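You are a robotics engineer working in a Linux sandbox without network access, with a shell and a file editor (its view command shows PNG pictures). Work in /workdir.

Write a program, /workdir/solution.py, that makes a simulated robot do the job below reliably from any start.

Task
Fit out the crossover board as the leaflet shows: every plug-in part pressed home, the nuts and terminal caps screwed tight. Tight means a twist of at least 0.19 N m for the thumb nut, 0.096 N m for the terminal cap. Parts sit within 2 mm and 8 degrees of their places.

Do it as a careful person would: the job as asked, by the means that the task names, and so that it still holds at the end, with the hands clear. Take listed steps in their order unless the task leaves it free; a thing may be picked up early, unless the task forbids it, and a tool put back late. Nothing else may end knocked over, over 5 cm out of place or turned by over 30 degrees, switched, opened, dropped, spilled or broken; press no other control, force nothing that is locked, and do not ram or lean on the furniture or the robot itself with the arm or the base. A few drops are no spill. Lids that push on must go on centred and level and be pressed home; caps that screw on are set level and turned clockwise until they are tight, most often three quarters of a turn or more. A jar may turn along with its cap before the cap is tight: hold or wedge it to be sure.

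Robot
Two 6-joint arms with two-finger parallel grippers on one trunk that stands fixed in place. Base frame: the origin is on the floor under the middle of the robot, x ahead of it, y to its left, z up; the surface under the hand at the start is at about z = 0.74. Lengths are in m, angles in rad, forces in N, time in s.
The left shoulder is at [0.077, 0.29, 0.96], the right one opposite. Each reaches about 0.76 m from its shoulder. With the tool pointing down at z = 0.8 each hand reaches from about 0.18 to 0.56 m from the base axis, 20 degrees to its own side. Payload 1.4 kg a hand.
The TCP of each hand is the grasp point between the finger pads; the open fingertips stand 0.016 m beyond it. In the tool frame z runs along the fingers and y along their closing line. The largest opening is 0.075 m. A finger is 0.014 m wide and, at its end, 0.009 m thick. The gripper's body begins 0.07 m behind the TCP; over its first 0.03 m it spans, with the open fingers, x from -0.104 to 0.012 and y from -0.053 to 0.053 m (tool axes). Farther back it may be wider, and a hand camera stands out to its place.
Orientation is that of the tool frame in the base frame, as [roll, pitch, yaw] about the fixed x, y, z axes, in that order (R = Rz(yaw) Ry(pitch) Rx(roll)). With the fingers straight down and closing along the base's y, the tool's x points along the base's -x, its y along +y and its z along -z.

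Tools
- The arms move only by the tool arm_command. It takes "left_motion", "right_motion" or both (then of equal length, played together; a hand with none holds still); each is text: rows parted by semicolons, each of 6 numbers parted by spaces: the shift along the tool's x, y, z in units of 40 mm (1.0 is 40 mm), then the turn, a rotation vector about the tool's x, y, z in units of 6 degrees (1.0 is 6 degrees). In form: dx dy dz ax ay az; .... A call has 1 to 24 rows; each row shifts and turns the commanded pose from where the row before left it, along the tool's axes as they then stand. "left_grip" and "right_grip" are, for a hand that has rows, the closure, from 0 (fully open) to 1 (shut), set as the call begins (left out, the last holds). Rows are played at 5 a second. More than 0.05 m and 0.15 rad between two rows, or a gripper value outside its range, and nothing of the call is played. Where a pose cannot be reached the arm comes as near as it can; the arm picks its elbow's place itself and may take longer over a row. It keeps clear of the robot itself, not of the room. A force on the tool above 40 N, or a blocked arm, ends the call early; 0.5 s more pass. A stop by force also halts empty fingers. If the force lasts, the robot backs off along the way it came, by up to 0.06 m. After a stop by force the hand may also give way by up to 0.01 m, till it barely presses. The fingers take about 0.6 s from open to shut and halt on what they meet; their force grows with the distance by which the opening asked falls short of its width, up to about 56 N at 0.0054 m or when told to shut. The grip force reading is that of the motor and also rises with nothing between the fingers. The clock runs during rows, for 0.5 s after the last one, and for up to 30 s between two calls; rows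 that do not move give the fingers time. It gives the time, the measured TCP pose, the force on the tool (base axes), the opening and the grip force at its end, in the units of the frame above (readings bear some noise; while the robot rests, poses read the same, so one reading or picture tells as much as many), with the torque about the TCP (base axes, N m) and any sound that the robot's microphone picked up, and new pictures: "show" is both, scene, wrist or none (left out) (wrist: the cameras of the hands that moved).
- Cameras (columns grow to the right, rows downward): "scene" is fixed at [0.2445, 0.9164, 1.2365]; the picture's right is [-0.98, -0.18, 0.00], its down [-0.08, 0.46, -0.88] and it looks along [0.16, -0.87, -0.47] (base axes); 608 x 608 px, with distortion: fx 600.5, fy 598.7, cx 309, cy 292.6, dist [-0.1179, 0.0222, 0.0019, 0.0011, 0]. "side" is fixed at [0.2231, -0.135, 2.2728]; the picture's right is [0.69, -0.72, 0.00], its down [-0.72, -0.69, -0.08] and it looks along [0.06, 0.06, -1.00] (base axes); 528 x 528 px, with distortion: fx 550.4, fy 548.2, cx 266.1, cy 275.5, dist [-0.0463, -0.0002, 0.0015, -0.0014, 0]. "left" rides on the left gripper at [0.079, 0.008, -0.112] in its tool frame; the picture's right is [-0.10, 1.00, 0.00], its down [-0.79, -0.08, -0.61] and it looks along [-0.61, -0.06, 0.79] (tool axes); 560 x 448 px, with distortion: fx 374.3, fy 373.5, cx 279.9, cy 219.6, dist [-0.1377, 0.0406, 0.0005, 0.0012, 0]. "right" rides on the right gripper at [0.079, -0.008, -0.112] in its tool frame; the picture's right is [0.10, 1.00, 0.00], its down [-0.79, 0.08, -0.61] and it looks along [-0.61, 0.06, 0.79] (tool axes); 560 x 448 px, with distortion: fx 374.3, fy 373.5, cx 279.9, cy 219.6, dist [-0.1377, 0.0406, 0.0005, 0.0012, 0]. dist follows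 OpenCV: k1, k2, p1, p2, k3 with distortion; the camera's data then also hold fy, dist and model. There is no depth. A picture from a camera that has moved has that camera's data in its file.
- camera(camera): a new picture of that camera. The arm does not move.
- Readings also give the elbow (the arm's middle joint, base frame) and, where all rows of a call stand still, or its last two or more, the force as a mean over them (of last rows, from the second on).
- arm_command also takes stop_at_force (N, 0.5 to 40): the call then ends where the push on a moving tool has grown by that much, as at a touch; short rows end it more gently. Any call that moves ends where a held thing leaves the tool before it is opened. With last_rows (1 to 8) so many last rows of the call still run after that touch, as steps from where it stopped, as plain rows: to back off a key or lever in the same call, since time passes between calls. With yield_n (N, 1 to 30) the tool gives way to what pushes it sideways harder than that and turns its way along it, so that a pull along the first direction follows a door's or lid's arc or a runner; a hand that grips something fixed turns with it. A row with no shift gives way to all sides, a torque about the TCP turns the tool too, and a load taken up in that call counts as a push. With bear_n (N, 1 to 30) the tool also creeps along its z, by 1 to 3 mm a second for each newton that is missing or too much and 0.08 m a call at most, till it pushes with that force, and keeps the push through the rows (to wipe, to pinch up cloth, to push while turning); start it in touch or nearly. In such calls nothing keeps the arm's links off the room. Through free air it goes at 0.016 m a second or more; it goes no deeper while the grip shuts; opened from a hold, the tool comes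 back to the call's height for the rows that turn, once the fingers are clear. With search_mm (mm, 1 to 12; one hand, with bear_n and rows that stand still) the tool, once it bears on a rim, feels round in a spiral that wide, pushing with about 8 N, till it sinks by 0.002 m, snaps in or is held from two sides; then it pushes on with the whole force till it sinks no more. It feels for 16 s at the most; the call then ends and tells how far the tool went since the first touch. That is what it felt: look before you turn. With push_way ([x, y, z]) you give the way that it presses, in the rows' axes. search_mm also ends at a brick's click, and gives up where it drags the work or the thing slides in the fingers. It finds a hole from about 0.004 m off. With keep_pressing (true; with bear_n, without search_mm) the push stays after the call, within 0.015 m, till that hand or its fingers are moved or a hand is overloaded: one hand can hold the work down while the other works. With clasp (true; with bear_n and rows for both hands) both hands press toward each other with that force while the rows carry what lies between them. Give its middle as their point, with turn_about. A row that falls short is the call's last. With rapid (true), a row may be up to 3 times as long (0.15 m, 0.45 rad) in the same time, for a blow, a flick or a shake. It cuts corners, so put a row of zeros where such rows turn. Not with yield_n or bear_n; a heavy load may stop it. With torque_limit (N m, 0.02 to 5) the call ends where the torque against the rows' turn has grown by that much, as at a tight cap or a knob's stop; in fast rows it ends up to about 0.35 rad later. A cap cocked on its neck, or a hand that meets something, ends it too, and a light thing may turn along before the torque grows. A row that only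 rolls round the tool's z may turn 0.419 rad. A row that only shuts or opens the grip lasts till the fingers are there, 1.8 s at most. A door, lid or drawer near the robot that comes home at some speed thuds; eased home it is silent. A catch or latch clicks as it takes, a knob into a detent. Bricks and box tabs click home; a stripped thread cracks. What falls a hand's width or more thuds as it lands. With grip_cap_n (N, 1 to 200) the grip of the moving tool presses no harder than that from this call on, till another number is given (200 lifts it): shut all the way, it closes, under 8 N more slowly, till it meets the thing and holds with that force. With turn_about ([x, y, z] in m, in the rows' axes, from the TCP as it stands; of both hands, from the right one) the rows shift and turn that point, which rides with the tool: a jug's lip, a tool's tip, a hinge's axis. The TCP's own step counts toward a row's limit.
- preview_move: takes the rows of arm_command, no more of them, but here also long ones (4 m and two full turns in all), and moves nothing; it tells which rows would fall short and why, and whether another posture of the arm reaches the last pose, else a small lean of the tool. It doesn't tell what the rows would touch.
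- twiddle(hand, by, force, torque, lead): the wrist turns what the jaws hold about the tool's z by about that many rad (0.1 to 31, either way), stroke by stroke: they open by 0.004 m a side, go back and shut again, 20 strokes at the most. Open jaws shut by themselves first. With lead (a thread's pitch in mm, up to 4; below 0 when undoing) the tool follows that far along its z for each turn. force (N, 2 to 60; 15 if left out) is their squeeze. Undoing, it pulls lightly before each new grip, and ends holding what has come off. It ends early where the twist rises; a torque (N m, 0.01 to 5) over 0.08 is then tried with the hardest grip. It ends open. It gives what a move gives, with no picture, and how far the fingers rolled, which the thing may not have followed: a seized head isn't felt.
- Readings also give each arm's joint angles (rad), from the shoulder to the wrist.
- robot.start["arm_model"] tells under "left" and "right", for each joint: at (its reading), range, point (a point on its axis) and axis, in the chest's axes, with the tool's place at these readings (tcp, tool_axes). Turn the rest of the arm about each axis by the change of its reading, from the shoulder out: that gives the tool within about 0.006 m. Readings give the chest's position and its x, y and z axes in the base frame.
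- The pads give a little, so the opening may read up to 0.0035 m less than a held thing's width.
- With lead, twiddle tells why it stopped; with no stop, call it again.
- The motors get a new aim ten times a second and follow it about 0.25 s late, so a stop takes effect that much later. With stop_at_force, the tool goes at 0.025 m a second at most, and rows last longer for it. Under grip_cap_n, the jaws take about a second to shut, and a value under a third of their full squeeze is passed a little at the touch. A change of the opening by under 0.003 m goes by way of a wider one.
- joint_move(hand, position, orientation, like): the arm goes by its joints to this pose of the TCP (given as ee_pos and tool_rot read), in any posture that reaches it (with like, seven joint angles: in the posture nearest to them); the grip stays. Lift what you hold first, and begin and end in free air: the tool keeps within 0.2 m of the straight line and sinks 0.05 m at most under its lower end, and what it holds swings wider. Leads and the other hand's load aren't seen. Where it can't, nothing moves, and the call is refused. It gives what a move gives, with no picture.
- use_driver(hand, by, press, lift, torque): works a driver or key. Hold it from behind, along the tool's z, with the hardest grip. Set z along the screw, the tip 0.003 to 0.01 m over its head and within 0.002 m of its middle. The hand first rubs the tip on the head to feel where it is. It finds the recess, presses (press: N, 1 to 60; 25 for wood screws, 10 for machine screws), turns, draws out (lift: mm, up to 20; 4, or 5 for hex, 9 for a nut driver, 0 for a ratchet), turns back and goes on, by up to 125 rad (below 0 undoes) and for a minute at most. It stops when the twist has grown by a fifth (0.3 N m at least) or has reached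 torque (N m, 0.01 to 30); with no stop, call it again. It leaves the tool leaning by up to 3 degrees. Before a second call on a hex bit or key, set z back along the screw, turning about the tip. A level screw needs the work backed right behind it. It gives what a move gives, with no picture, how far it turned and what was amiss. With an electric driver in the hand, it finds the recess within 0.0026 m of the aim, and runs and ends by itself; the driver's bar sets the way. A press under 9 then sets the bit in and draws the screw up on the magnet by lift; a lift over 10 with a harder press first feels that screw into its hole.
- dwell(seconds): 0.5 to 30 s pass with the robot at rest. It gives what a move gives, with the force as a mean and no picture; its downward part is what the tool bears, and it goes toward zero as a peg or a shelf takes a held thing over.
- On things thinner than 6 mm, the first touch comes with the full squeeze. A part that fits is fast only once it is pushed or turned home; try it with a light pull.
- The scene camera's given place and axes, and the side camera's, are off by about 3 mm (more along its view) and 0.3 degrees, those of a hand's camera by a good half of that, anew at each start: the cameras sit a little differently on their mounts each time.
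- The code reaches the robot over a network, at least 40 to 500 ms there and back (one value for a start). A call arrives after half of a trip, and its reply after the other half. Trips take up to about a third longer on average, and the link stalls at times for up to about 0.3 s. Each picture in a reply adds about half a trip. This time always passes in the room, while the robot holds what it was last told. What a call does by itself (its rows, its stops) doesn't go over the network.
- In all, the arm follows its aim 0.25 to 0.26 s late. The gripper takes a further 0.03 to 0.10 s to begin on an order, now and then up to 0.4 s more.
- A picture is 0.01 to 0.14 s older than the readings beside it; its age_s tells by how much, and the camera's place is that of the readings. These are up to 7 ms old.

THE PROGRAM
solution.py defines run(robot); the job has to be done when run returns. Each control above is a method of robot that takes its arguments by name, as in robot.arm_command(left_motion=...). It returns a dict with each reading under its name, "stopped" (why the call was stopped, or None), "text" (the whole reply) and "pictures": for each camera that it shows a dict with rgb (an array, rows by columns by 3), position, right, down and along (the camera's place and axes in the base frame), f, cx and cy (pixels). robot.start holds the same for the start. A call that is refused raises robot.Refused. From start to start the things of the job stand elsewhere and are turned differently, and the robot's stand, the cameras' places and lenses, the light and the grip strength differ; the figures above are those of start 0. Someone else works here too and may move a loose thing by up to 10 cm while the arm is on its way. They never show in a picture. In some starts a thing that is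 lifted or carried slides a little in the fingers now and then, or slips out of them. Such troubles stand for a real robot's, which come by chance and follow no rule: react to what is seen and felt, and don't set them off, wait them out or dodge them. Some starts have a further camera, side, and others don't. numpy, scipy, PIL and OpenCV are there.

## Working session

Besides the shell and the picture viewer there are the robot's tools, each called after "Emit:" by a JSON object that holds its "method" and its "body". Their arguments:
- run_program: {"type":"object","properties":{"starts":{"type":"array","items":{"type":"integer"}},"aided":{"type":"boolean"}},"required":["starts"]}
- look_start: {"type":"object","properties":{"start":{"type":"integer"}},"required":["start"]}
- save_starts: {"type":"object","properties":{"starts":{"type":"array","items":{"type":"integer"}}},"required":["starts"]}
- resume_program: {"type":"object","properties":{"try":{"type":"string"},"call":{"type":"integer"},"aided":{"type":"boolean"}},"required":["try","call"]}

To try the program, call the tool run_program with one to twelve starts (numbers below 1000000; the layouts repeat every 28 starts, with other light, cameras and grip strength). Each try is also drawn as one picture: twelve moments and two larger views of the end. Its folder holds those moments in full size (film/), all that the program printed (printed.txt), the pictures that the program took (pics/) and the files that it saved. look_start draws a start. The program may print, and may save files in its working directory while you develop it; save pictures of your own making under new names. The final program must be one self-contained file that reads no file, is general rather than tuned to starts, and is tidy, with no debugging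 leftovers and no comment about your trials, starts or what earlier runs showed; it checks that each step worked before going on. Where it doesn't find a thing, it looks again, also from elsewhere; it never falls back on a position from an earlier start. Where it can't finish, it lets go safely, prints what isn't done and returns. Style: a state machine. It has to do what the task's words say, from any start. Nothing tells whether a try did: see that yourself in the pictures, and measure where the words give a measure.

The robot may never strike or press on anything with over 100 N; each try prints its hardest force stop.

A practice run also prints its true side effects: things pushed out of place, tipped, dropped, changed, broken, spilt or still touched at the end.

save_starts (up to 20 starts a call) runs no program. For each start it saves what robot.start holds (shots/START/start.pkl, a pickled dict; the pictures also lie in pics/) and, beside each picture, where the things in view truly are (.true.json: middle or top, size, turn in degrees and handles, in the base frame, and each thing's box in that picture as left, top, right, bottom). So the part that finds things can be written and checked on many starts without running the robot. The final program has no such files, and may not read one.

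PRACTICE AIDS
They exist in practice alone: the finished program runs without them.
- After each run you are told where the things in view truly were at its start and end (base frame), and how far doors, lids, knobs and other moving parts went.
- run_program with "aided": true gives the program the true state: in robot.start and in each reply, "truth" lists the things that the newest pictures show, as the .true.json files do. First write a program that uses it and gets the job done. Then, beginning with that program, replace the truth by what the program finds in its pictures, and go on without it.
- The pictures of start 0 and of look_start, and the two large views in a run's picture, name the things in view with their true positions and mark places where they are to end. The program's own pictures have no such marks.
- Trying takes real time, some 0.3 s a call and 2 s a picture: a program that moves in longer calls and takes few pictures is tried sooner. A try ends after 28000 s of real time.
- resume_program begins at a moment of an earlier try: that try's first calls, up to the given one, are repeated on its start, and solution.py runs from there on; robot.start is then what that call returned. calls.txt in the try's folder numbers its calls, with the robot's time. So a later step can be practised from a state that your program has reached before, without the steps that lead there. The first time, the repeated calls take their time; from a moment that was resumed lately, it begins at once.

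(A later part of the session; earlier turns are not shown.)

```bash
cd /workdir; cat src/j_grasp.py
```

```text
from i_move import *
import heapq
from functools import partial


# ------------------------------------------------------------------- grasps
# A grasp is the tool's pose in the part's frame.

APPROACH = 42.0
MARGINS = (7.0, 4.5, 3.0)
PASSING_COST = 4.0
PICK_TILTS = np.array([-40, -30, -20, -11, -5, 0, 5, 11, 20, 30, 40])


class Grasps:
    """A set of grasps of one kind of part, each with the width held and a cost."""

    def __init__(self, kind, poses, cost=None):
        self.kind, self.poses = kind, poses
        x, y, z = np.abs(poses[:, :3, 1]).T
        across = kind.size[0] * np.hypot(x, y) if kind.round else kind.size[0] * x + kind.size[1] * y
        self.width = across + z * (kind.size[2] + PIN_LENGTH * bool(kind.pitch))
        self.cost = np.zeros(len(poses)) if cost is None else cost

    def __len__(self):
        return len(self.poses)

    def __getitem__(self, which):
        return Grasps(self.kind, self.poses[which], self.cost[which])

    def plus(self, cost):
        """The grasps that stay possible when a further cost is added, the cheapest first."""
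        total = self.cost + cost
        return Grasps(self.kind, self.poses, total)[np.argsort(total)[:np.isfinite(total).sum()]]

    def firmness(self):
        """The area (mm2) of the part's flank that lies well inside the pads."""
        half = self.kind.half
        low, high = self.kind.flank
        up, across = np.linspace(low + 0.5, high - 0.5, 12), np.linspace(-0.9, 0.9, 1 if self.kind.round else 8)
        breadth = np.full(len(self), 5.0) if self.kind.round else half[:2].sum() - self.width / 2
        sideways = np.cross(self.poses[:, :3, 1], EZ) * (breadth * (not self.kind.round))[:, None]
        points = (up[:, None, None] * EZ + across[:, None] * sideways[:, None, None]).reshape(len(self), -1, 3)
        x, _, z = np.moveaxis(apply(inv(self.poses), points), -1, 0)
        depth = np.min([7 - np.abs(x), FINGER_TIP - z, z + 8], 0)
        return np.clip(depth / 3, 0, 1).mean(1) * 2 * (high - low) * breadth

    def tip_heights(self):
        """How far the fingers stay above the part's bottom."""
        return apply(self.poses, FINGER_POINTS)[..., 2].min(1) + self.kind.half[2]

    def varied(self, count):
        """The cheapest few for each direction of the tool and each height of the fingertips on a plug-in part."""
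        heights = np.round((self.poses[:, 2, 3] + FINGER_TIP * self.poses[:, 2, 2]) / 3) * bool(self.kind.pitch)
        return self.first_of(np.c_[np.round(self.poses[:, :3, 1:3].reshape(-1, 6), 2), heights], count)

    def first_of(self, keys, count=1):
        """The cheapest few for each row of keys, the cheapest first."""
        group = np.unique(keys + 0.0, axis=0, return_inverse=True)[1].ravel()
        order = np.lexsort((self.cost, group))
        return self[order[np.arange(len(order)) - np.searchsorted(group[order], group[order]) < count]].plus(0)


def grasp_family(kind, closings, approach, tilts, offsets, depth_step):
    """Grasps that close along the given axes and come from near the given direction, all in the part's frame."""
    reach = norm(kind.half)
    places = shift([[x, 0, z] for x in offsets for z in np.arange(-reach - 12, reach - 8, depth_step)])
    turns = np.array([frame(np.cross(closing, approach), approach - closing * (closing @ approach), np.zeros(3))
                      for closing in closings])
    grasps = Grasps(kind, ((turns[:, None] @ turn(1, np.array(tilts) * DEG))[:, :, None] @ places).reshape(-1, 4, 4))
    firmness = grasps.firmness()
    return grasps.plus(np.where(firmness > 24, 60 / (firmness + 1), np.inf))


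def closing_axes(kind, count):
    angles = np.arange(count if kind.round else 4) * 2 * np.pi / (count if kind.round else 4)
    return np.stack([np.cos(angles), np.sin(angles), 0 * angles], -1)


def from_above(grasps):
    """Those grasps that leave the foot of an upright part free, and bear on its middle."""
    heights, middle = grasps.tip_heights(), apply(grasps.poses, np.array([[0, 0, 8.0]]))[:, 0, :2]
    return grasps.plus(np.where(heights > 2.4, ramp(heights, 4.5, 2) + 0.01 * norm(middle) ** 2, np.inf))


@lru_cache(None)
def head_grasps(kind):
    """Grasps with which a part may be fitted; for a part without pins, all close along its y."""
    closings, offsets = (closing_axes(kind, 36), (-4, 0, 4)) if kind.pitch else ([EY], (0,))
    return from_above(grasp_family(kind, closings, -EZ, (-35, -25, -12, 0, 12, 25, 35), offsets, 1.0)).varied(1)


@lru_cache(None)
def passing_grasps(kind):
    """Grasps from the sides and from below, for a hand that holds a part only until the other takes it back."""
    families = [grasp_family(kind, closing_axes(kind, 8), -EZ, tilts, offsets, 1.5)
                for tilts, offsets in (((90, 270), np.array([1.5, 4.5]) - kind.half[2]), ((180,), (0,)))]
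    poses, cost = (np.concatenate([getattr(family, name) for family in families]) for name in ('poses', 'cost'))
    return Grasps(kind, poses, cost).plus(0.02 * np.sum(poses[:, :3, 2] * poses[:, :3, 3], -1) + 0.5).varied(1)


def square_grasps(part):
    """Grasps from above that close squarely on the flanks of a loose part."""
    kind, down = part.kind, -part.pose[2, :3]
    if kind.round and abs(down[2]) < 0.8:
        closings = np.outer([1, -1], unit(np.cross(down, EZ)))
    else:
        closings = [axis for axis in closing_axes(kind, 24) if abs(axis @ down) < 0.75]
    grasps = grasp_family(kind, closings, down, PICK_TILTS, range(-12, 13, 3) if len(closings) < 5 else (0,), 1.0)
    return from_above(grasps) if part.upright and not kind.pitch else grasps


def makeshift_grasps(part, lean=0.0):
    """Grasps from above that close in any direction, lean off the level; good enough to move a part to a better place."""
    kind = part.kind
    turns = downward(part.pose[:3, 3], np.arange(0, 360, 10)[:, None] * DEG, PICK_TILTS * DEG).reshape(-1, 4, 4)
    turns = inv(part.pose) @ turns @ turn(0, lean)
    turns = turns @ shift(np.outer(turns[:, 2, 1], [0, -PIN_LENGTH / 2 * bool(kind.pitch), 0]))
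    poses = (turns[:, None] @ shift([[x, 0, z] for x in (-6, -3, 0, 3, 6) for z in np.arange(-22, -5, 1.5)])).reshape(-1, 4, 4)
    line = np.linspace(-0.8, 0.8, 4)
    x, y, z = np.moveaxis(apply(inv(poses), np.stack(np.meshgrid(line, line, line), -1).reshape(-1, 3) * kind.half), -1, 0)
    between = np.clip(np.minimum(8.5 - np.abs(x), FINGER_TIP - z) / 3, 0, 1)
    held = 2 * np.prod(kind.size) ** (2 / 3) * np.minimum(*[(between * (side * (y - y.mean(1, keepdims=True)) > 0)).mean(1) for side in (1, -1)])
    along = np.abs(poses[:, :3, 1])
    square = np.maximum(np.hypot(along[:, 0], along[:, 1]), along[:, 2]) if kind.round else along.max(1)
    return Grasps(kind, poses).plus(np.where(held > 50, 200 / (held + 1) + 7 * (1 - square) + 0.7 * along[:, 2], np.inf))


def hands_apart(kind, grasp, others):
    """How far two hands keep from each other when the part goes from the grasp to each of the others."""
    width = Grasps(kind, grasp[None]).width[0]
    relative = inv(grasp) @ others.poses
    room = np.full(len(others), -1.0)
    for taken in np.unique(others.width.round()):
        which = np.flatnonzero(others.width.round() == taken)
        gap = np.full(len(which), np.inf)
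        for giver, taker, back in ((width, taken + 2 * MARGINS[1], 0), (width + 2 * MARGINS[2], taken, 0),
                                   (width, taken + 2 * MARGINS[1], 15), (width + 2 * MARGINS[2], taken, -15)):
            live = gap > 1
            poses = shift([0, 0, -min(back, 0)]) @ relative[which[live]] @ shift([0, 0, -max(back, 0)])
            gap[live] = np.minimum(gap[live], np.minimum(
                hand_gaps(place_balls(poses, hand_balls(taker)), np.eye(4), giver),
                hand_gaps(place_balls(inv(poses), hand_balls(giver)), np.eye(4), taker)))
        room[which] = gap
    return room


def takers(kind, grasp, choices):
    """Those of the choices with which the other hand can take a part over from the grasp."""
    choices = choices[choices.poses[:, :3, 2] @ grasp[:3, 2] < 0.45]
    room = hands_apart(kind, grasp, choices)
    choices = choices.plus(np.where(room > 1.5, 4 / np.maximum(room, 1) + 2 * ramp(room, 3, 1.5), np.inf))
    return choices.first_of(np.round(choices.poses[:, :3, 1:3].reshape(-1, 6), 2))


class Planner(Mover):
    """Chooses how to take a part, and how to pass it between the hands until one can fit it."""

    def posture_cost(self, arm, tools, lift):
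        """What speaks against each tool pose; infinite if it is out of reach, also when lifted or drawn back."""
        joints = self.calibration.joints(arm.side, np.stack([tools, shift([0, 0, lift]) @ tools, tools @ shift([0, 0, -APPROACH])]))
        fine = (joint_room(joints).min(0) > 0.04) & (tools[:, 2, 2] < -0.6)
        fine[fine] = arm.can_take(joints[0, fine], 0.04)
        cost = 0.04 / np.maximum(joint_room(joints).min(0), 0.01) + 2.5 * ramp(joints[0, :, 2], 0.85, 0.4)
        return np.where(fine, cost + 5 * (1 + tools[:, 2, 2]), np.inf)

    def room_cost(self, arm, tools, openings, skip=None, backs=(0, 8, 20, APPROACH)):
        """What speaks against the room that the hand has on its way in; only the fingertips may go down to the table."""
        obstacles, room = self.obstacles(skip), np.full(len(tools), 8.0)
        balls = hand_balls(0) + np.multiply.outer(np.minimum(openings, OPEN), hand_balls(1) - hand_balls(0))
        padded = balls + np.clip(0.08 * (6 - balls[..., 2:3]), 0, 6) * [0, 0, 0, 1]
        for back in backs:
            live = np.flatnonzero(room > 1)
            poses = tools[live] @ shift([0, 0, -back])
            there = place_balls(poses, padded[live])
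            room[live] = np.min([room[live], gaps(there, obstacles[2:], 8.0), 5 * gaps(there, obstacles[:1], 2.0),
                                 self.beam_room(arm, poses, balls[live])], 0)
        live = np.flatnonzero(room > 1)
        room[live] *= gaps(arm.links(self.calibration.joints(arm.side, tools[live]))[:, 1:], obstacles) > 8
        return np.where(room > 1, 1.5 / np.maximum(room, 1), np.inf)

    def beam_room(self, arm, tools, balls):
        """How far the hand keeps from the robot's own beam, both truly and by the readings that its controller goes by."""
        true, room = inv(self.calibration.arms['base']) @ tools, np.full(len(tools), np.inf)
        near = true[:, 0, 3] < 320
        read = ARM_BASE[arm.side] @ forward(self.calibration.joints(arm.side, tools[near]))
        room[near] = np.minimum(*[gaps(place_balls(poses, balls[near]), [BEAM], 8.0) for poses in (true[near], read)])
        return room

    def stand_cost(self, arm, tools, openings, lift, skip=None):
        cost = self.posture_cost(arm, tools, lift)
        live = np.isfinite(cost)
        cost[live] += self.room_cost(arm, tools[live], np.broadcast_to(openings, cost.shape)[live], skip)
        return cost

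    def margins(self, arm, part, grasps):
        """How much wider than the part the fingers may be on each side (zero if not at all), and the cost of that."""
        margin, cost = np.zeros(len(grasps)), np.full(len(grasps), np.inf)
        for each in MARGINS:
            todo = np.flatnonzero(margin == 0)
            cost[todo] = self.room_cost(arm, part.pose @ grasps.poses[todo], grasps.width[todo] + 2 * each, part) + 3 / each
            margin[todo[np.isfinite(cost[todo])]] = each
        return margin, cost

    def pick_grasps(self, arm, part, grasps):
        """Those of the grasps with which the arm can take a loose part up."""
        tips = apply(part.pose @ grasps.poses, np.array([[-7, 0, FINGER_TIP], [7, 0, FINGER_TIP]]))
        grasps = grasps[tips[..., 2].min(1) > TABLE + 0.5]
        grasps = grasps.plus(self.posture_cost(arm, part.pose @ grasps.poses, 30))
        grasps = grasps[np.isfinite(self.room_cost(arm, part.pose @ grasps.poses, grasps.width + 2 * MARGINS[2], part, (0,)))]
        grasps = grasps.varied(3)[:600]
        return grasps.plus(self.margins(arm, part, grasps)[1] + self.random.uniform(0, 1.5 * part.failures, len(grasps)))

    def fitting(self, arm, place, grasps):
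        """For each grasp: the cost of fitting a part with it, the part's pose for that, and how far it can be screwed."""
        kind = place.kind
        turns = np.arange(0, 360, 180 if kind.pitch else 7.5) * DEG
        poses = place.pose @ turn(2, turns)
        tools = (poses @ grasps.poses[:, None]).reshape(-1, 4, 4)
        openings = np.repeat(grasps.width, len(turns)) + 2 * MARGINS[0 if kind.torque else 2]
        cost = self.stand_cost(arm, tools, openings, place.lift + 15).reshape(len(grasps), len(turns))
        spans = np.zeros(cost.shape)
        if kind.torque:
            free = np.array([np.roll(np.isfinite(cost), steps, 1) for steps in range(1, 28)])
            spans = np.cumprod(free, 0).sum(0) * turns[1]
            cost = np.where(spans > 0.7, cost + 8 / np.maximum(spans, 0.7), np.inf)
        best = np.arange(len(grasps)), cost.argmin(1)
        return cost[best], poses[best[1]], spans[best]

    def fitting_grasps(self, arm, place):
        grasps = head_grasps(place.kind)
        grasps = grasps.plus(self.fitting(arm, place, grasps)[0])[:700]
        if place.kind.pitch:
            return grasps
        poses = turn(2, np.arange(0, 360, 30) * DEG) @ grasps.poses[:, None]
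        return Grasps(place.kind, poses.reshape(-1, 4, 4), np.repeat(grasps.cost, 12))

    def direct_grasps(self, arm, place, grasps):
        """Those of the grasps with which the arm can go on to fit the part itself."""
        grasps = grasps[grasps.poses[:, 2, 2] < -0.6]
        if not place.kind.pitch:
            grasps = grasps.first_of(np.round(grasps.poses[:, 2], 1))
        grasps = grasps[:80]
        return grasps.plus(self.fitting(arm, place, grasps)[0])

    def meetings(self, giver, grasp, taken, back=APPROACH):
        """Joint angles at which the giver offers a part in mid-air, and at which the other hand waits, back mm short of
        its pose taken; that may be a stack of poses to choose from."""
        taker = self.other(giver)
        middle = self.calibration.arms['base'][1, 3]
        spots = self.random.uniform([-70, middle - 130, 75], [70, middle + 130, 230], (6000, 3))
        parts = twist(np.c_[spots, Rotation.random(6000, self.random).as_rotvec()])
        tools = np.stack([parts @ grasp, parts @ taken])
        tools = tools[:, np.all(tools[..., 2, 2] < 0.35, 0)]
        cost, stands = 0.002 * tools[0, :, 2, 3], []
        for arm, poses in zip((giver, taker), tools):
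            joints = self.calibration.joints(arm.side, np.stack([poses, poses @ shift([0, 0, -back])]))
            room = joint_room(joints).min(0)
            cost += np.where(room > 0.08, 0.08 / np.maximum(room, 0.08) + 0.15 * norm(joints[0] - arm.joints), np.inf)
            stands.append(joints)
        order = np.argsort(cost)[:min(np.isfinite(cost).sum(), 48)]
        for best in np.split(order, [6, 18]):
            (give, leave), (take, wait) = stands[0][:, best], stands[1][:, best]
            fine = giver.can_take(give) & taker.can_take(take) & (ball_gaps(giver.links(give), taker.links(take)) > 20)
            for arm, joints in ((giver, give), (giver, leave), (taker, take), (taker, wait)):
                fine &= self.room(arm, joints) > 20
            fine &= hand_gaps(giver.links(give), taker.tool(take), 40) > 15
            fine &= hand_gaps(taker.links(take), giver.tool(give), 40) > 15
            yield from zip(give[fine], wait[fine])

    def plan_way(self, place, starts, most=3):
        """The cheapest chain of (arm, grasp) from one of the arms' start grasps to a grasp that fits the part, with
        most handovers at most, and its cost."""
        kind, queue = place.kind, []
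        finals = {arm: self.fitting_grasps(arm, place) for arm in self.arms} if most else {}
        least = {arm: grasps.cost.min(initial=np.inf) for arm, grasps in finals.items()}

        def add(cost, way, arm, grasps, done):
            ahead = 0 if done else 2.5 + min(PASSING_COST + least[self.other(arm)], 2 * PASSING_COST + 2.5 + least[arm])
            for grasp, more in zip(grasps.poses, grasps.cost):
                if np.isfinite(ahead):
                    heapq.heappush(queue, (cost + more + ahead, self.random.random(), cost + more, way + [(arm, grasp)], done))

        for arm, grasps in starts.items():
            add(0, [], arm, self.direct_grasps(arm, place, grasps)[:1], True)
            if most:
                add(0, [], arm, grasps.varied(1)[:60], False)
        for _ in range(150):
            if not queue:
                break
            *_, cost, way, done = heapq.heappop(queue)
            arm, grasp = way[-1]
            if done and all(next(self.meetings(a, g, h), None) for (a, g), (_, h) in zip(way, way[1:])):
                return way, cost
            if not done:
                taker = self.other(arm)
                add(cost + PASSING_COST, way, taker, takers(kind, grasp, finals[taker])[:3], True)
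                if len(way) < most:
                    add(cost + PASSING_COST, way, taker, takers(kind, grasp, passing_grasps(kind))[:4], False)
        return None, np.inf

    def best_way(self, part, place):
        """The chain of (arm, grasp) that takes a loose part to its place, if there is one."""
        starts = {arm: self.pick_grasps(arm, part, square_grasps(part)) for arm in self.arms}
        return self.plan_way(place, starts, 3 * (bool(part.kind.pitch) or not part.upright))[0]

    def best_shift(self, part):
        """An arm and a grasp with which a loose part can at least be moved, or None."""
        families = [square_grasps] + [partial(makeshift_grasps, lean=lean * DEG) for lean in (0, 12, -12, 20, -20)]
        options = []
        for family in families:
            for arm in self.arms:
                grasps = self.pick_grasps(arm, part, family(part))
                options += [(cost, arm, grasp) for cost, grasp in zip(grasps.cost[:1], grasps.poses)]
            if options and min(cost for cost, *_ in options) < 4.8:
                break
        return min(options, key=lambda option: option[0])[1:] if options else None

    def free_places(self, arm, part, goal):
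        """Poses in which the arm can lay its part on the open table, those with room and near the goal first."""
        kind, grasp = part.kind, inv(part.in_hand)
        spots = np.stack(np.meshgrid(np.arange(TABLE_FRONT + 20, 230, 12), np.arange(-500, 540, 12), TABLE + 8), -1).reshape(-1, 3)
        radius = kind.half[0] if kind.round and not kind.pitch else norm(kind.half[1:]) + 4
        room = gaps(np.c_[spots, np.full(len(spots), radius)][:, None], self.obstacles()[2:], 35)
        room = np.minimum(room, 3 * (spots[:, 0] - TABLE_FRONT - radius) + 10)
        cost = np.where(room > 5, 30 / np.maximum(room, 5) + 0.015 * norm((spots - goal)[:, :2]), np.inf)
        sides = [(np.eye(4), 6 * bool(kind.pitch)), (turn(0, np.pi), 5)]
        sides += [(turn(1, np.pi / 2) @ turn(2, roll), 4 * (not kind.pitch) + 3 * (abs(np.sin(roll)) > 0.5 and not kind.round))
                  for roll in np.arange(0, 360, 15 if kind.round else 90) * DEG]
        sides = [(shift([0, 0, -8 - apply(side, part_balls(kind)[:, :3])[:, 2].min()]) @ side, extra)
                 for side, extra in sides if (side @ grasp)[2, 2] < -0.6]
        for _ in range(40 * bool(sides)):
            spot = spots[np.argmin(cost)]
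            if not np.isfinite(cost.min()):
                return
            cost[norm(spots - spot) < 20] = np.inf
            poses = np.concatenate([shift(spot) @ turn(2, np.arange(0, 360, 15) * DEG) @ side for side, _ in sides])
            against = self.stand_cost(arm, shift([0, 0, 1.5]) @ poses @ grasp, arm.opening + 2 * MARGINS[2], 30)
            against += np.repeat([extra for _, extra in sides], 24)
            if against.min() < np.inf:
                yield poses[np.argmin(against)]
```

```bash
cd /workdir; cat src/k_see.py src/l_work.py
```

```text
from j_grasp import *
from itertools import product


# ------------------------------------------------------------------- looking

BENCH = np.array([[TABLE_FRONT + 4, -560], [285, 580]])
LOOKALIKES = (CEMENT, LOAD)


class Looker(Planner):
    """Finds the board, the leaflet and the parts, and measures them."""

    def __init__(self, robot):
        super().__init__(robot)
        self.leaflet = None
        self.spares, self.mistaken = [], []

    def find_leaflet(self, views, margin):
        """Take the leaflet for an obstacle, which reaches margin mm beyond what the views suggest."""
        picture = self.robot.start['pictures']['scene']
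        low, high = np.array([(50, -340), (380, 340)])
        if self.leaflet is not None:
            low, high = np.maximum(low, self.leaflet[:2, 3] - 130), np.minimum(high, self.leaflet[:2, 3] + 130)
            points = apply(self.leaflet, leaflet_probes()[0][:, 0])
            views = sorted(views, key=lambda view: -view.sees(view.project(points)).sum())[:8]
        self.leaflet = search_leaflet([View(picture, self.calibration.arms['base'] @ camera_pose(picture))] + views, low, high)
        self.backdrop = [BACK_OF_BENCH, Solid(self.leaflet @ shift([57, 0, 140]), [62 + margin / 4, 216 + margin, 165])]

    def seat_cameras(self):
        for arm in self.arms:
            view = self.view(arm, self.robot.start['pictures'][arm.side])
            seat, support, information = fit_seat(view, arm.side, arm.opening)
            if support > 0.4:
                self.calibration.seats[arm.side] = (seat, np.linalg.cholesky(information).T)
        self.calibration.fit()

    def lock_on(self, arm):
        """Search a view from high above for the board, and take it as the arm's first sighting."""
        calibration, views = self.calibration, []
        for _ in range(6):
            for joints in self.viewpoints(arm, np.zeros(3), (300, 350), (55, 85), views, (8, 16)):
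                views.append(self.view(arm, self.picture(arm.side, self.go_alone(arm, joints))))
                view, fits = views[-1], []
                area = min(3 * calibration.doubt(arm.side, arm.joints), 130)
                for view.pose in search_board(view, area, np.array([-5, -2.5, 0, 2.5, 5]) * DEG)[:4]:
                    fits.append(track_board(view, FITTINGS, 8) or (None, None, 0))
                view.pose, information, good = max(fits, key=lambda fit: fit[2])[:3]
                if good >= 40:
                    calibration.add(arm.side, arm.joints, arm.sense, view.pose, information)
                    calibration.fit(4)
                    return view
                view.pose = arm.pose @ arm.mount
        raise Trouble('the board is not to be found')

    def calibrate(self, arm, count):
        """Look at the board in the postures about which the least is known."""
        views = []
        for _ in range(count):
            target = np.array([0, self.random.uniform(-70, 70), 0])
            choices = self.viewpoints(arm, target, (190, 260), (50, 88), count=40)
            if choices:
                doubts = np.array([self.calibration.doubt(arm.side, joints) for joints in choices])
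                views.append(self.look_from(arm, choices[np.argmin(np.abs(doubts - 4))]))
        return views

    def find_board(self):
        self.seat_cameras()
        self.find_leaflet([], 80)
        views = []
        for arm in self.arms:
            views.append(self.lock_on(arm))
            self.find_leaflet(views, 60)
            views += self.calibrate(arm, 5)
        return views

    def nearer_arm(self, point):
        return min(self.arms, key=lambda arm: norm(self.calibration.arms[arm.side]['origin'][:3, 3] - point))

    def survey(self, area, views=()):
        """Add views until each spot of an area of the table has been seen from two sides."""
        spots = np.stack(np.meshgrid(*map(np.arange, area[0] + 5, area[1], (25, 25)), TABLE + 8), -1).reshape(-1, 3)
        spots = spots[gaps(np.c_[spots, np.zeros(len(spots))][:, None], self.backdrop) > 10]
        views, lens = list(views), {arm: self.view(arm, self.robot.start['pictures'][arm.side]) for arm in self.arms}

        def shows(view):
            return view.sees(view.project(spots)) & (norm(spots - view.eye) < 430) & (unit(view.eye - spots)[:, 2] > 0.68)

        wanted = np.maximum(2 - sum((shows(view) for view in views), np.zeros(len(spots))), 0)
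        for _ in range(26):
            if np.sum(wanted ** 2) <= 0.015 * len(spots):
                break
            side = spots[np.argmax(wanted * (2000 + spots[:, 1])), 1]
            targets = self.random.choice(spots, 3, p=unit(wanted * np.exp((spots[:, 1] - side).clip(None, 0) / 120)) ** 2)
            options = []
            for target in targets:
                arm = self.nearer_arm(target)
                for joints in self.viewpoints(arm, target, (250, 340), (55, 88), aims=(0, 14), count=8):
                    lens[arm].pose = self.calibration.camera(arm.side, joints)
                    fresh = min([norm(view.eye - lens[arm].eye) for view in views] + [80]) / 80
                    options.append((fresh * shows(lens[arm]) @ wanted ** 2, arm, joints))
            gain, arm, joints = max(options, key=lambda option: option[0], default=(0, None, None))
            if gain:
                views.append(self.look_from(arm, joints))
                wanted = np.maximum(wanted - shows(views[-1]), 0)
            else:
                wanted[norm(spots[:, None] - targets).min(1) < 40] = 0
        return views

    def take_stock(self, area, views):
        """Replace what is known of the loose parts in an area of the table by what the views show."""
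        x, y = np.meshgrid(*map(np.arange, area[0], area[1], (3.0, 3.0)), indexing='ij')
        grid = np.stack([x, y, np.where((np.abs(x) < 95) & (np.abs(y) < 150), 8, -6)], -1)
        dots = np.concatenate([grid, 0 * grid[..., :1]], -1)[..., None, :]
        known = self.loose() + self.spares
        inside = [part for part in known if np.all((part.pose[:2, 3] > area[0] + 10) & (part.pose[:2, 3] < area[1] - 10))]
        self.parts, self.spares = [part for part in self.parts if part not in known], []
        total, weights = colour_maps(views, grid, self.backdrop[1:] + self.things())
        total *= ((gaps(dots, self.backdrop[1:]) > 12) & (x > TABLE_FRONT + 8))[..., None]
        for colours, count in product((HUES, ('black', 'white'), ('grey',)), (2, 5)):
            total *= gaps(dots, self.things())[..., None] > 4
            kinds = [kind for kind in KINDS if kind.colour in colours and self.missing(kind)]
            spots = [(kind, *spot) for kind in kinds
                     for spot in colour_spots(kind, total, weights, grid, self.missing(kind) + (3 if colours is HUES else 5))]
            spots += [(part.kind, part.pose[:3, 3], 0.5) for part in inside if part.kind in kinds
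                      and not any(kind is part.kind and norm((spot - part.pose[:3, 3])[:2]) < 6 for kind, spot, _ in spots)]
            found = [self.sight(*spot, views, count) for spot in spots]
            found += [part for part in known if part.kind in kinds and part not in inside + self.spares]
            for part in sorted(filter(None, found), key=lambda part: -part.score):
                if not self.is_taken(part):
                    (self.parts if self.missing(part.kind) else self.spares).append(part)

    def loose(self):
        return [part for part in self.parts if not part.place and part.in_hand is None]

    def missing(self, kind):
        return max(sum(place.kind is kind for place in PLACES) - sum(part.kind is kind for part in self.parts), 0)

    def is_taken(self, part):
        """Whether something else is known to be where the part seems to lie."""
        middle, lying = part.pose[:3, 3], [each for each in self.parts if each.in_hand is None]
        core = place_balls(part.pose, part_balls(part.kind) * [0.55, 0.55, 0.55, 0])
        return (gaps(core, [each.solids[0] for each in lying if not each.rough]) < -1
                or any(norm(each.pose[:2, 3] - middle[:2]) < 16 for each in lying)
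                or any(kind is part.kind and norm(spot - middle) < 12 for kind, spot in self.mistaken))

    def sight(self, kind, spot, clarity, views, count):
        """The part near the spot, if it is there, as the best two of the count nearest views show it."""
        ring, solids = spot + norm(kind.half) * np.array([EX, EY, -EX, -EY]), BOARD + RAILS + self.things()
        merits = [view.sees(view.project(ring)).mean() ** 2 * view.scale(spot) * unit(view.eye - spot)[2] ** 2 for view in views]
        fits = []
        for view in [views[k] for k in np.argsort(merits)[::-1][:count] if merits[k] > 0.2]:
            pose, support = self.fit_resting(kind, [view], spot, 13 if kind.colour == 'grey' else 9, solids, 2)
            fits.append((support, likeness(kind, pose, [view], solids), pose, view))
        if not fits:
            return None
        fits = sorted(fits, key=lambda fit: -fit[0] - fit[1])[:2]
        support, colour = np.mean([fit[:2] for fit in fits], 0)
        part = Part(kind, max(fits, key=lambda fit: fit[0])[2], support + colour + clarity, support < 0.64)
        self.find_pins(part, [fit[3] for fit in fits], solids)
        return part if support > 0.3 and colour > 0.15 and support + colour > 0.62 else None

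    @staticmethod
    def fit_resting(kind, views, spot, reach, solids, count):
        """The best fit to the views of a part that rests on the table, the board or a rail, and its support."""
        x, y = spot[:2]
        edge = gaps(np.array([[x, y, -1, 0]]), BOARD + RAILS)
        levels = [TABLE] * bool(edge > -0.5 or max(abs(x) - 90, abs(y) - 145) > 0) + [0] * bool(edge < reach)
        poses = np.concatenate([resting_poses(kind, x, y, level) for level in levels])
        moves = square_grid(reach, 1.5, (-1.5, 1.5) if len(views) > 1 else (0,))
        scores = outline_scores(kind, views, poses, moves, solids)
        if not kind.pitch:
            scores *= 0.85 + 0.15 * poses[:, 2, 2:3]
        fits = [fit_part(kind, views, pose, spread_along(inv(pose), [5, 5, 2], [1, 1, 8]), solids, (4, 3, 2))[:2]
                for pose in best_few(poses, moves, scores, count)]
        return max(fits, key=lambda fit: fit[1])

    @staticmethod
    def fit_leaning(kind, views, spot, solids):
        """The best fit to the views of a part in any attitude, and its support."""
        poses, moves = leaning_poses(kind, spot), square_grid(10, 2, np.arange(-8, 15, 2))
        fits = [fit_part(kind, views, pose, spread_along(np.eye(4), [4] * 3, [10] * 3), solids, (6, 4, 3, 2))[:2]
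                for pose in best_few(poses, moves, outline_scores(kind, views, poses, moves, solids, 1.0), 10)]
        corners = np.c_[body_edges(kind)[0][:, -1], np.zeros(len(body_edges(kind)[0]))]
        sunk = [-gaps(place_balls(pose, corners), [TABLE_TOP] + BOARD + RAILS) for pose, _ in fits]
        return max(((pose, support - 0.04 * max(depth - 2, 0)) for (pose, support), depth in zip(fits, sunk)), key=lambda fit: fit[1])

    @staticmethod
    def find_pins(part, views, solids):
        """Turn the part's pose so that it has its pins where the views show them; a part without pins is taken top up."""
        variants = pin_variants(part.kind, part.pose)
        if part.kind.pitch:
            evidence = pin_evidence(part.kind, views, variants, solids)
            part.pose = variants[np.argmax(evidence)]
            rivals = variants[:, :3, 2] @ part.pose[:3, 2] < 0.5
            part.pins_known = evidence.max() > max(evidence[rivals].max() + 4, 1.5) and not part.kind.round
        elif part.pose[2, 2] < -0.5:
            part.pose = variants[-1]

    def measure(self, part, views, leaning):
        """Fit a loose part, or one that looks like it, to close views; tell whether they bear it out."""
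        spot, fits = part.pose[:3, 3], []
        solids = BOARD + RAILS + [solid for solid in self.things(part) if solid.distance(spot) > 2]
        unfitted = [kind for kind in LOOKALIKES if any(place.kind is kind and not self.filled(place) for place in PLACES)]
        for kind in unfitted if part.kind in unfitted and not part.sure else [part.kind]:
            pose, support = self.fit_resting(kind, views, spot, 12, solids, 5)
            if leaning:
                other, better = self.fit_leaning(kind, views, spot, solids)
                pose, support = (other, better) if better > support + 0.04 else (pose, support)
            fits.append((support, kind, pose))
        support, kind, pose = max(fits, key=lambda fit: fit[0] + 0.03 * (fit[1] is part.kind))
        colour = likeness(kind, pose, views, solids)
        if support < 0.42 or colour < (0.0 if kind in LOOKALIKES and support > 0.6 else 0.12 if kind is LOAD else 0.25):
            return False
        part.kind, part.pose, part.score, part.rough = kind, pose, support + colour + 1, support < 0.68 and not leaning
        part.sure = support > 0.68
        self.find_pins(part, views, solids)
        return True

    def filled(self, place):
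        return next((part for part in self.parts if part.place is place), None)

    def look_closely(self, point, count, views=()):
        """The views, and count more of a point from other sides."""
        arm, views = self.nearer_arm(point), list(views)
        for _ in range(count):
            views += [self.look_from(arm, joints) for joints in self.viewpoints(arm, point, apart_from=views)]
        return views

    def is_seated(self, part, views):
        """Whether the views bear out that a part is where it was put."""
        kind, solids = part.kind, BOARD + self.things(part)
        pose, support, _ = fit_part(kind, views, part.pose, spread_along(np.eye(4), [1, 1, 3], [1, 1, 2]), solids)
        off = (pose - part.pose)[:3, 3]
        coloured = kind.colour not in HUES or likeness(kind, pose, views, solids) > 0.15
        return support > 0.45 and norm(off[:2]) < 2 and abs(off[2]) < 2.5 and coloured

    def confirm(self, part, views):
        """Whether a part is where it was put, as the views or else fresh ones show."""
        return self.is_seated(part, views) or self.is_seated(part, self.look_closely(part.pose[:3, 3], 3))

    def inspect(self, part):
        """Look at a loose part from close by, and tell whether it is there."""
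        views, there = [], False
        for count in (2, 1):
            views = self.look_closely(part.pose[:3, 3], count, views)
            there = bool(views) and self.measure(part, views, count == 1)
            propped = gaps(place_balls(part.pose, part_balls(part.kind)), BOARD + RAILS + self.things(part)) < 3
            if there and not (part.rough or propped):
                break
        for other in self.parts:
            if there and other.rough and norm(other.pose[:3, 3] - part.pose[:3, 3]) < 70:
                self.measure(other, views, True)
        return there
from k_see import *


# ------------------------------------------------------------------ handling

FULL_GRIP, GENTLE_GRIP = 200, 20


class Handler(Looker):
    """Picks parts up, looks at them in the hand, passes them on and lays them aside."""

    @property
    def holder(self):
        return next((arm for arm in self.arms if arm.load), None)

    def refit(self, kind, view, pose, spread, solids=()):
        """Fit a part to one view; if that comes out poorly, try again from poses farther off."""
        best = fit_part(kind, [view], pose, spread, solids, (8, 5, 3, 2))[:2]
        sight = unit(apply(inv(pose), view.eye))
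        for _ in range(20):
            if best[1] > 0.62:
                break
            step = self.random.normal(0, 2.5, 6) @ spread
            step[:3] -= sight * (sight @ step[:3])
            fit = fit_part(kind, [view], pose @ twist(step), spread, solids, (8, 5, 3, 2))[:2]
            best = fit if fit[1] > best[1] + 0.07 else best
        return best

    def check_hold(self, arm, view, shifts=(2, 0.4, 2), turns=(0.7, 4, 0.7)):
        """Measure with a hand's own camera how the part sits in its fingers; returns how well the view bears that out."""
        part = arm.load
        pose, support = self.refit(part.kind, view, arm.pose @ part.in_hand, spread_along(inv(part.in_hand), shifts, turns))
        if support > 0.35:
            part.in_hand = inv(arm.pose) @ pose
        return support

    def close_in(self, arm, tool):
        arm.clear_opening = arm.opening
        for back, speed in ((10, 0.4), (0, 0.15)):
            self.slide(arm, tool @ shift([0, 0, -back]), speed, hold=1)
            if norm(self.settle(arm, tool @ shift([0, 0, -back]))) > 4.5:
                raise Trouble('the fingers have met something')

    def take(self, arm, part, widths, force=FULL_GRIP):
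        """Shut the fingers on a part that is between the widths wide; it comes to lie in the middle between them."""
        self.grip(arm, 0, hold=1 if force == FULL_GRIP else 4, grip_cap_n=force)
        if not widths[0] - 4.5 < arm.opening < widths[1] + 1.5:
            raise Trouble(f'the fingers have missed the {part.kind.name}')
        part.in_hand = inv(arm.pose) @ part.pose
        part.in_hand[1, 3] = -(arm.opening + 1.5 - np.abs(part.in_hand[1, :3]) @ part.kind.size) / 2 * np.round(-part.in_hand[1, 2])
        for each in self.arms:
            each.load = part if each is arm else None

    def let_go(self, arm):
        part, arm.load = arm.load, None
        part.pose, part.in_hand = arm.pose @ part.in_hand, None
        arm.clear_opening = arm.opening + 2 * MARGINS[2] + 2

    def rise(self, arm):
        """How far a hand has to rise for its part to be clear of the things next to it."""
        balls = place_balls(arm.pose @ arm.load.in_hand, part_balls(arm.load.kind))
        middle = np.append(balls[:, :2].mean(0), balls[:, 2].min())
        tops = [(solid.centre + solid.extent)[2] for solid in self.things() if solid.distance(middle) < 12]
        return max([30] + [top + 10 - middle[2] for top in tops])

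    def withdraw(self, arm, **options):
        """Take a hand out of a tight spot: with a load it rises, without one it opens and backs off."""
        if not arm.load and arm.opening < arm.clear_opening - 1.5:
            self.play({arm: arm.joints[None]}, {arm: arm.clear_opening}, hold=1, grip_cap_n=FULL_GRIP)
        goal = shift([0, 0, self.rise(arm)]) @ arm.pose if arm.load else arm.pose @ shift([0, 0, -APPROACH + 5])
        path = np.clip(arm.solve(between(arm.pose, goal, 8)), JOINT_LOW, JOINT_HIGH)
        self.anchor(arm)
        arm.clear_opening = None
        return self.follow({arm: path}, 0.3, hold=1, **options)

    def pick_up(self, arm, part, grasp):
        kind, grasps = part.kind, Grasps(part.kind, grasp[None])
        width, margin = grasps.width[0], self.margins(arm, part, grasps)[0][0]
        square = np.abs(grasp[2, 1]) < 0.02 and (kind.round or np.abs(grasp[:2, 1]).max() > 0.999)
        reply = self.go_alone(arm, arm.solve(part.pose @ grasp @ shift([0, 0, -APPROACH])), min(width + 2 * margin, OPEN))
        view, solids = self.look(arm, reply), BOARD + RAILS + self.things(part)
        pose, support = self.refit(kind, view, part.pose, spread_along(inv(part.pose), [2, 2, 0.7], [0.5, 0.5, 2]), solids)
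        if support < 0.3 or norm((pose - part.pose)[:3, 3]) > 6 or (kind.colour in HUES and likeness(kind, pose, [view], solids) < 0.1):
            raise Trouble(f'the {kind.name} is not where it was')
        part.pose = pose
        self.close_in(arm, pose @ grasp)
        self.take(arm, part, (width, width) if square else (min(kind.size), width), FULL_GRIP if square else GENTLE_GRIP)
        view = self.look(arm, self.withdraw(arm, show='wrist'))
        return self.check_hold(arm, view) if square else self.check_hold(arm, view, (2, 2, 1), (2, 4, 8))

    def present(self, arm, used):
        """Hold a part up to the other hand's camera so that its pins show, from a side not yet used; returns that view."""
        part, viewer = arm.load, self.other(arm)
        kind, grasp = part.kind, inv(part.in_hand)
        hand, body = Hand(grasp, arm.opening), Solid(np.eye(4), kind.half, kind.round)
        pins = np.vstack([pin_strokes(kind).reshape(-1, 3) * end for end in ((1,) if kind.round else (1, -1))])
        sides = turn(2, self.random.uniform(-np.pi, np.pi, 100)) @ turn(1, np.arccos(self.random.uniform(-0.8, 0.8, 100)))
        merits = [np.mean(~hand.hides(160 * way, pins) & ~body.hides(160 * way, pins)) - abs(way[2] + 0.6 * kind.round)
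                  - np.mean(hand.hides(160 * way, part_balls(kind)[:, :3])) - 0.5 * sum(way @ side > 0.85 for side in used)
                  for way in sides[:, :3, 2]]
        draw = lambda low, high: self.random.uniform(low, high, 6000)
        for count in (6, 30):
            cameras = (sides[self.random.choice(np.argsort(merits)[-count:], 6000)] @ shift(draw(160, 200)[:, None] * EZ)
                       @ turn(0, np.pi) @ turn(2, draw(-np.pi, np.pi)) @ turn(0, -draw(4, 16) * DEG))
            for offer, watch in self.meetings(arm, grasp, cameras @ inv(viewer.mount), 0):
                if self.room_between(arm, offer, viewer, watch) > 22:
                    return self.look(viewer, self.travel({arm: offer, viewer: watch}, {viewer: OPEN}, show='wrist'))
        raise Trouble(f'the {kind.name} cannot be held up to a camera')

    def examine(self, arm):
        """Find out with both hands' cameras how the part sits in the fingers, and where it has its pins."""
        part, used, evidence = arm.load, [], 0
        kind, variants = part.kind, pin_variants(part.kind, np.eye(4))
        for _ in range(3):
            view = self.present(arm, used)
            pose, support = self.refit(kind, view, arm.pose @ part.in_hand, spread_along(inv(part.in_hand), [2.5] * 3, [1.5, 4, 1.5]))
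            used.append(unit(apply(inv(pose), view.eye)))
            if self.check_hold(arm, self.look(arm)) < 0.5 < support:
                part.in_hand = inv(arm.pose) @ pose
            if not kind.pitch:
                return
            evidence = evidence + support * pin_evidence(kind, [view], pose @ variants)
            best = variants[np.argmax(evidence)]
            alike = (np.abs(variants[:, :3, 1] @ best[:3, 1]) > 0.85) & (variants[:, :3, 2] @ best[:3, 2] > 0.5)
            if evidence.max() > max(evidence[~alike].max() + 1.5, 1) and len(used) > kind.round:
                break
        if kind.round:
            turns = wrap(untwist(inv(best) @ variants[alike])[:, 5], np.pi)
            best = best @ turn(2, np.average(turns, weights=np.maximum(evidence[alike] - 0.6 * evidence.max(), 0) + 1e-9))
        part.in_hand, part.pins_known = part.in_hand @ best, True

    def hand_over(self, giver, taken):
        taker, part = self.other(giver), giver.load
        width, before = Grasps(part.kind, taken[None]).width[0], part.in_hand
        offer, wait = next(self.meetings(giver, inv(before), taken), (None, None))
        if offer is None:
            raise Trouble('the hands cannot meet')
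        reply = self.travel({giver: offer, taker: wait}, {taker: width + 2 * MARGINS[1]}, show='wrist')
        views = [self.look(arm, reply) for arm in (giver, taker)]
        self.check_hold(giver, views[0])
        if hands_apart(part.kind, inv(part.in_hand), Grasps(part.kind, taken[None]))[0] < 0.5:
            return False
        part.pose, support = self.refit(part.kind, views[1], giver.pose @ part.in_hand, spread_along(np.eye(4), [1.5] * 3, [1] * 3))
        if support < 0.25:
            raise Trouble(f'the {part.kind.name} is not where it should be')
        self.close_in(taker, part.pose @ taken)
        self.take(taker, part, (width, width))
        giver.clear_opening, taker.clear_opening = giver.opening + 2 * MARGINS[2] + 2, None
        self.grip(giver, giver.clear_opening, grip_cap_n=FULL_GRIP)
        reply = self.follow({arm: self.line(arm, arm.pose @ shift([0, 0, -25])) for arm in self.arms}, 0.3, show='wrist')
        giver.clear_opening = None
        self.check_hold(taker, self.look(taker, reply))
        return True

    def lay_aside(self, arm, place):
        """Put the part on the open table, if that can be done, where it can be taken from to the place."""
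        part = arm.load
        goal = (arm.pose[:3, 3] + place.pose[:3, 3]) / 2 if part.kind.pitch else place.pose[:3, 3]
        poses = list(islice(self.free_places(arm, part, goal), 12))
        if not poses:
            raise Trouble(f'there is no room for the {part.kind.name}')
        pose = next((pose for pose in poses if self.best_way(Part(part.kind, pose), place)), poses[0])
        reply = self.go_alone(arm, arm.solve(shift([0, 0, 28]) @ pose @ inv(part.in_hand)))
        self.check_hold(arm, self.look(arm, reply))
        arm.clear_opening = arm.opening
        self.slide(arm, shift([0, 0, 0.5]) @ pose @ inv(part.in_hand), 0.2, hold=1)
        self.press(arm, part.in_hand[:3, 3], [0, 0, -2], rows=2)
        self.let_go(arm)
        self.withdraw(arm)
```

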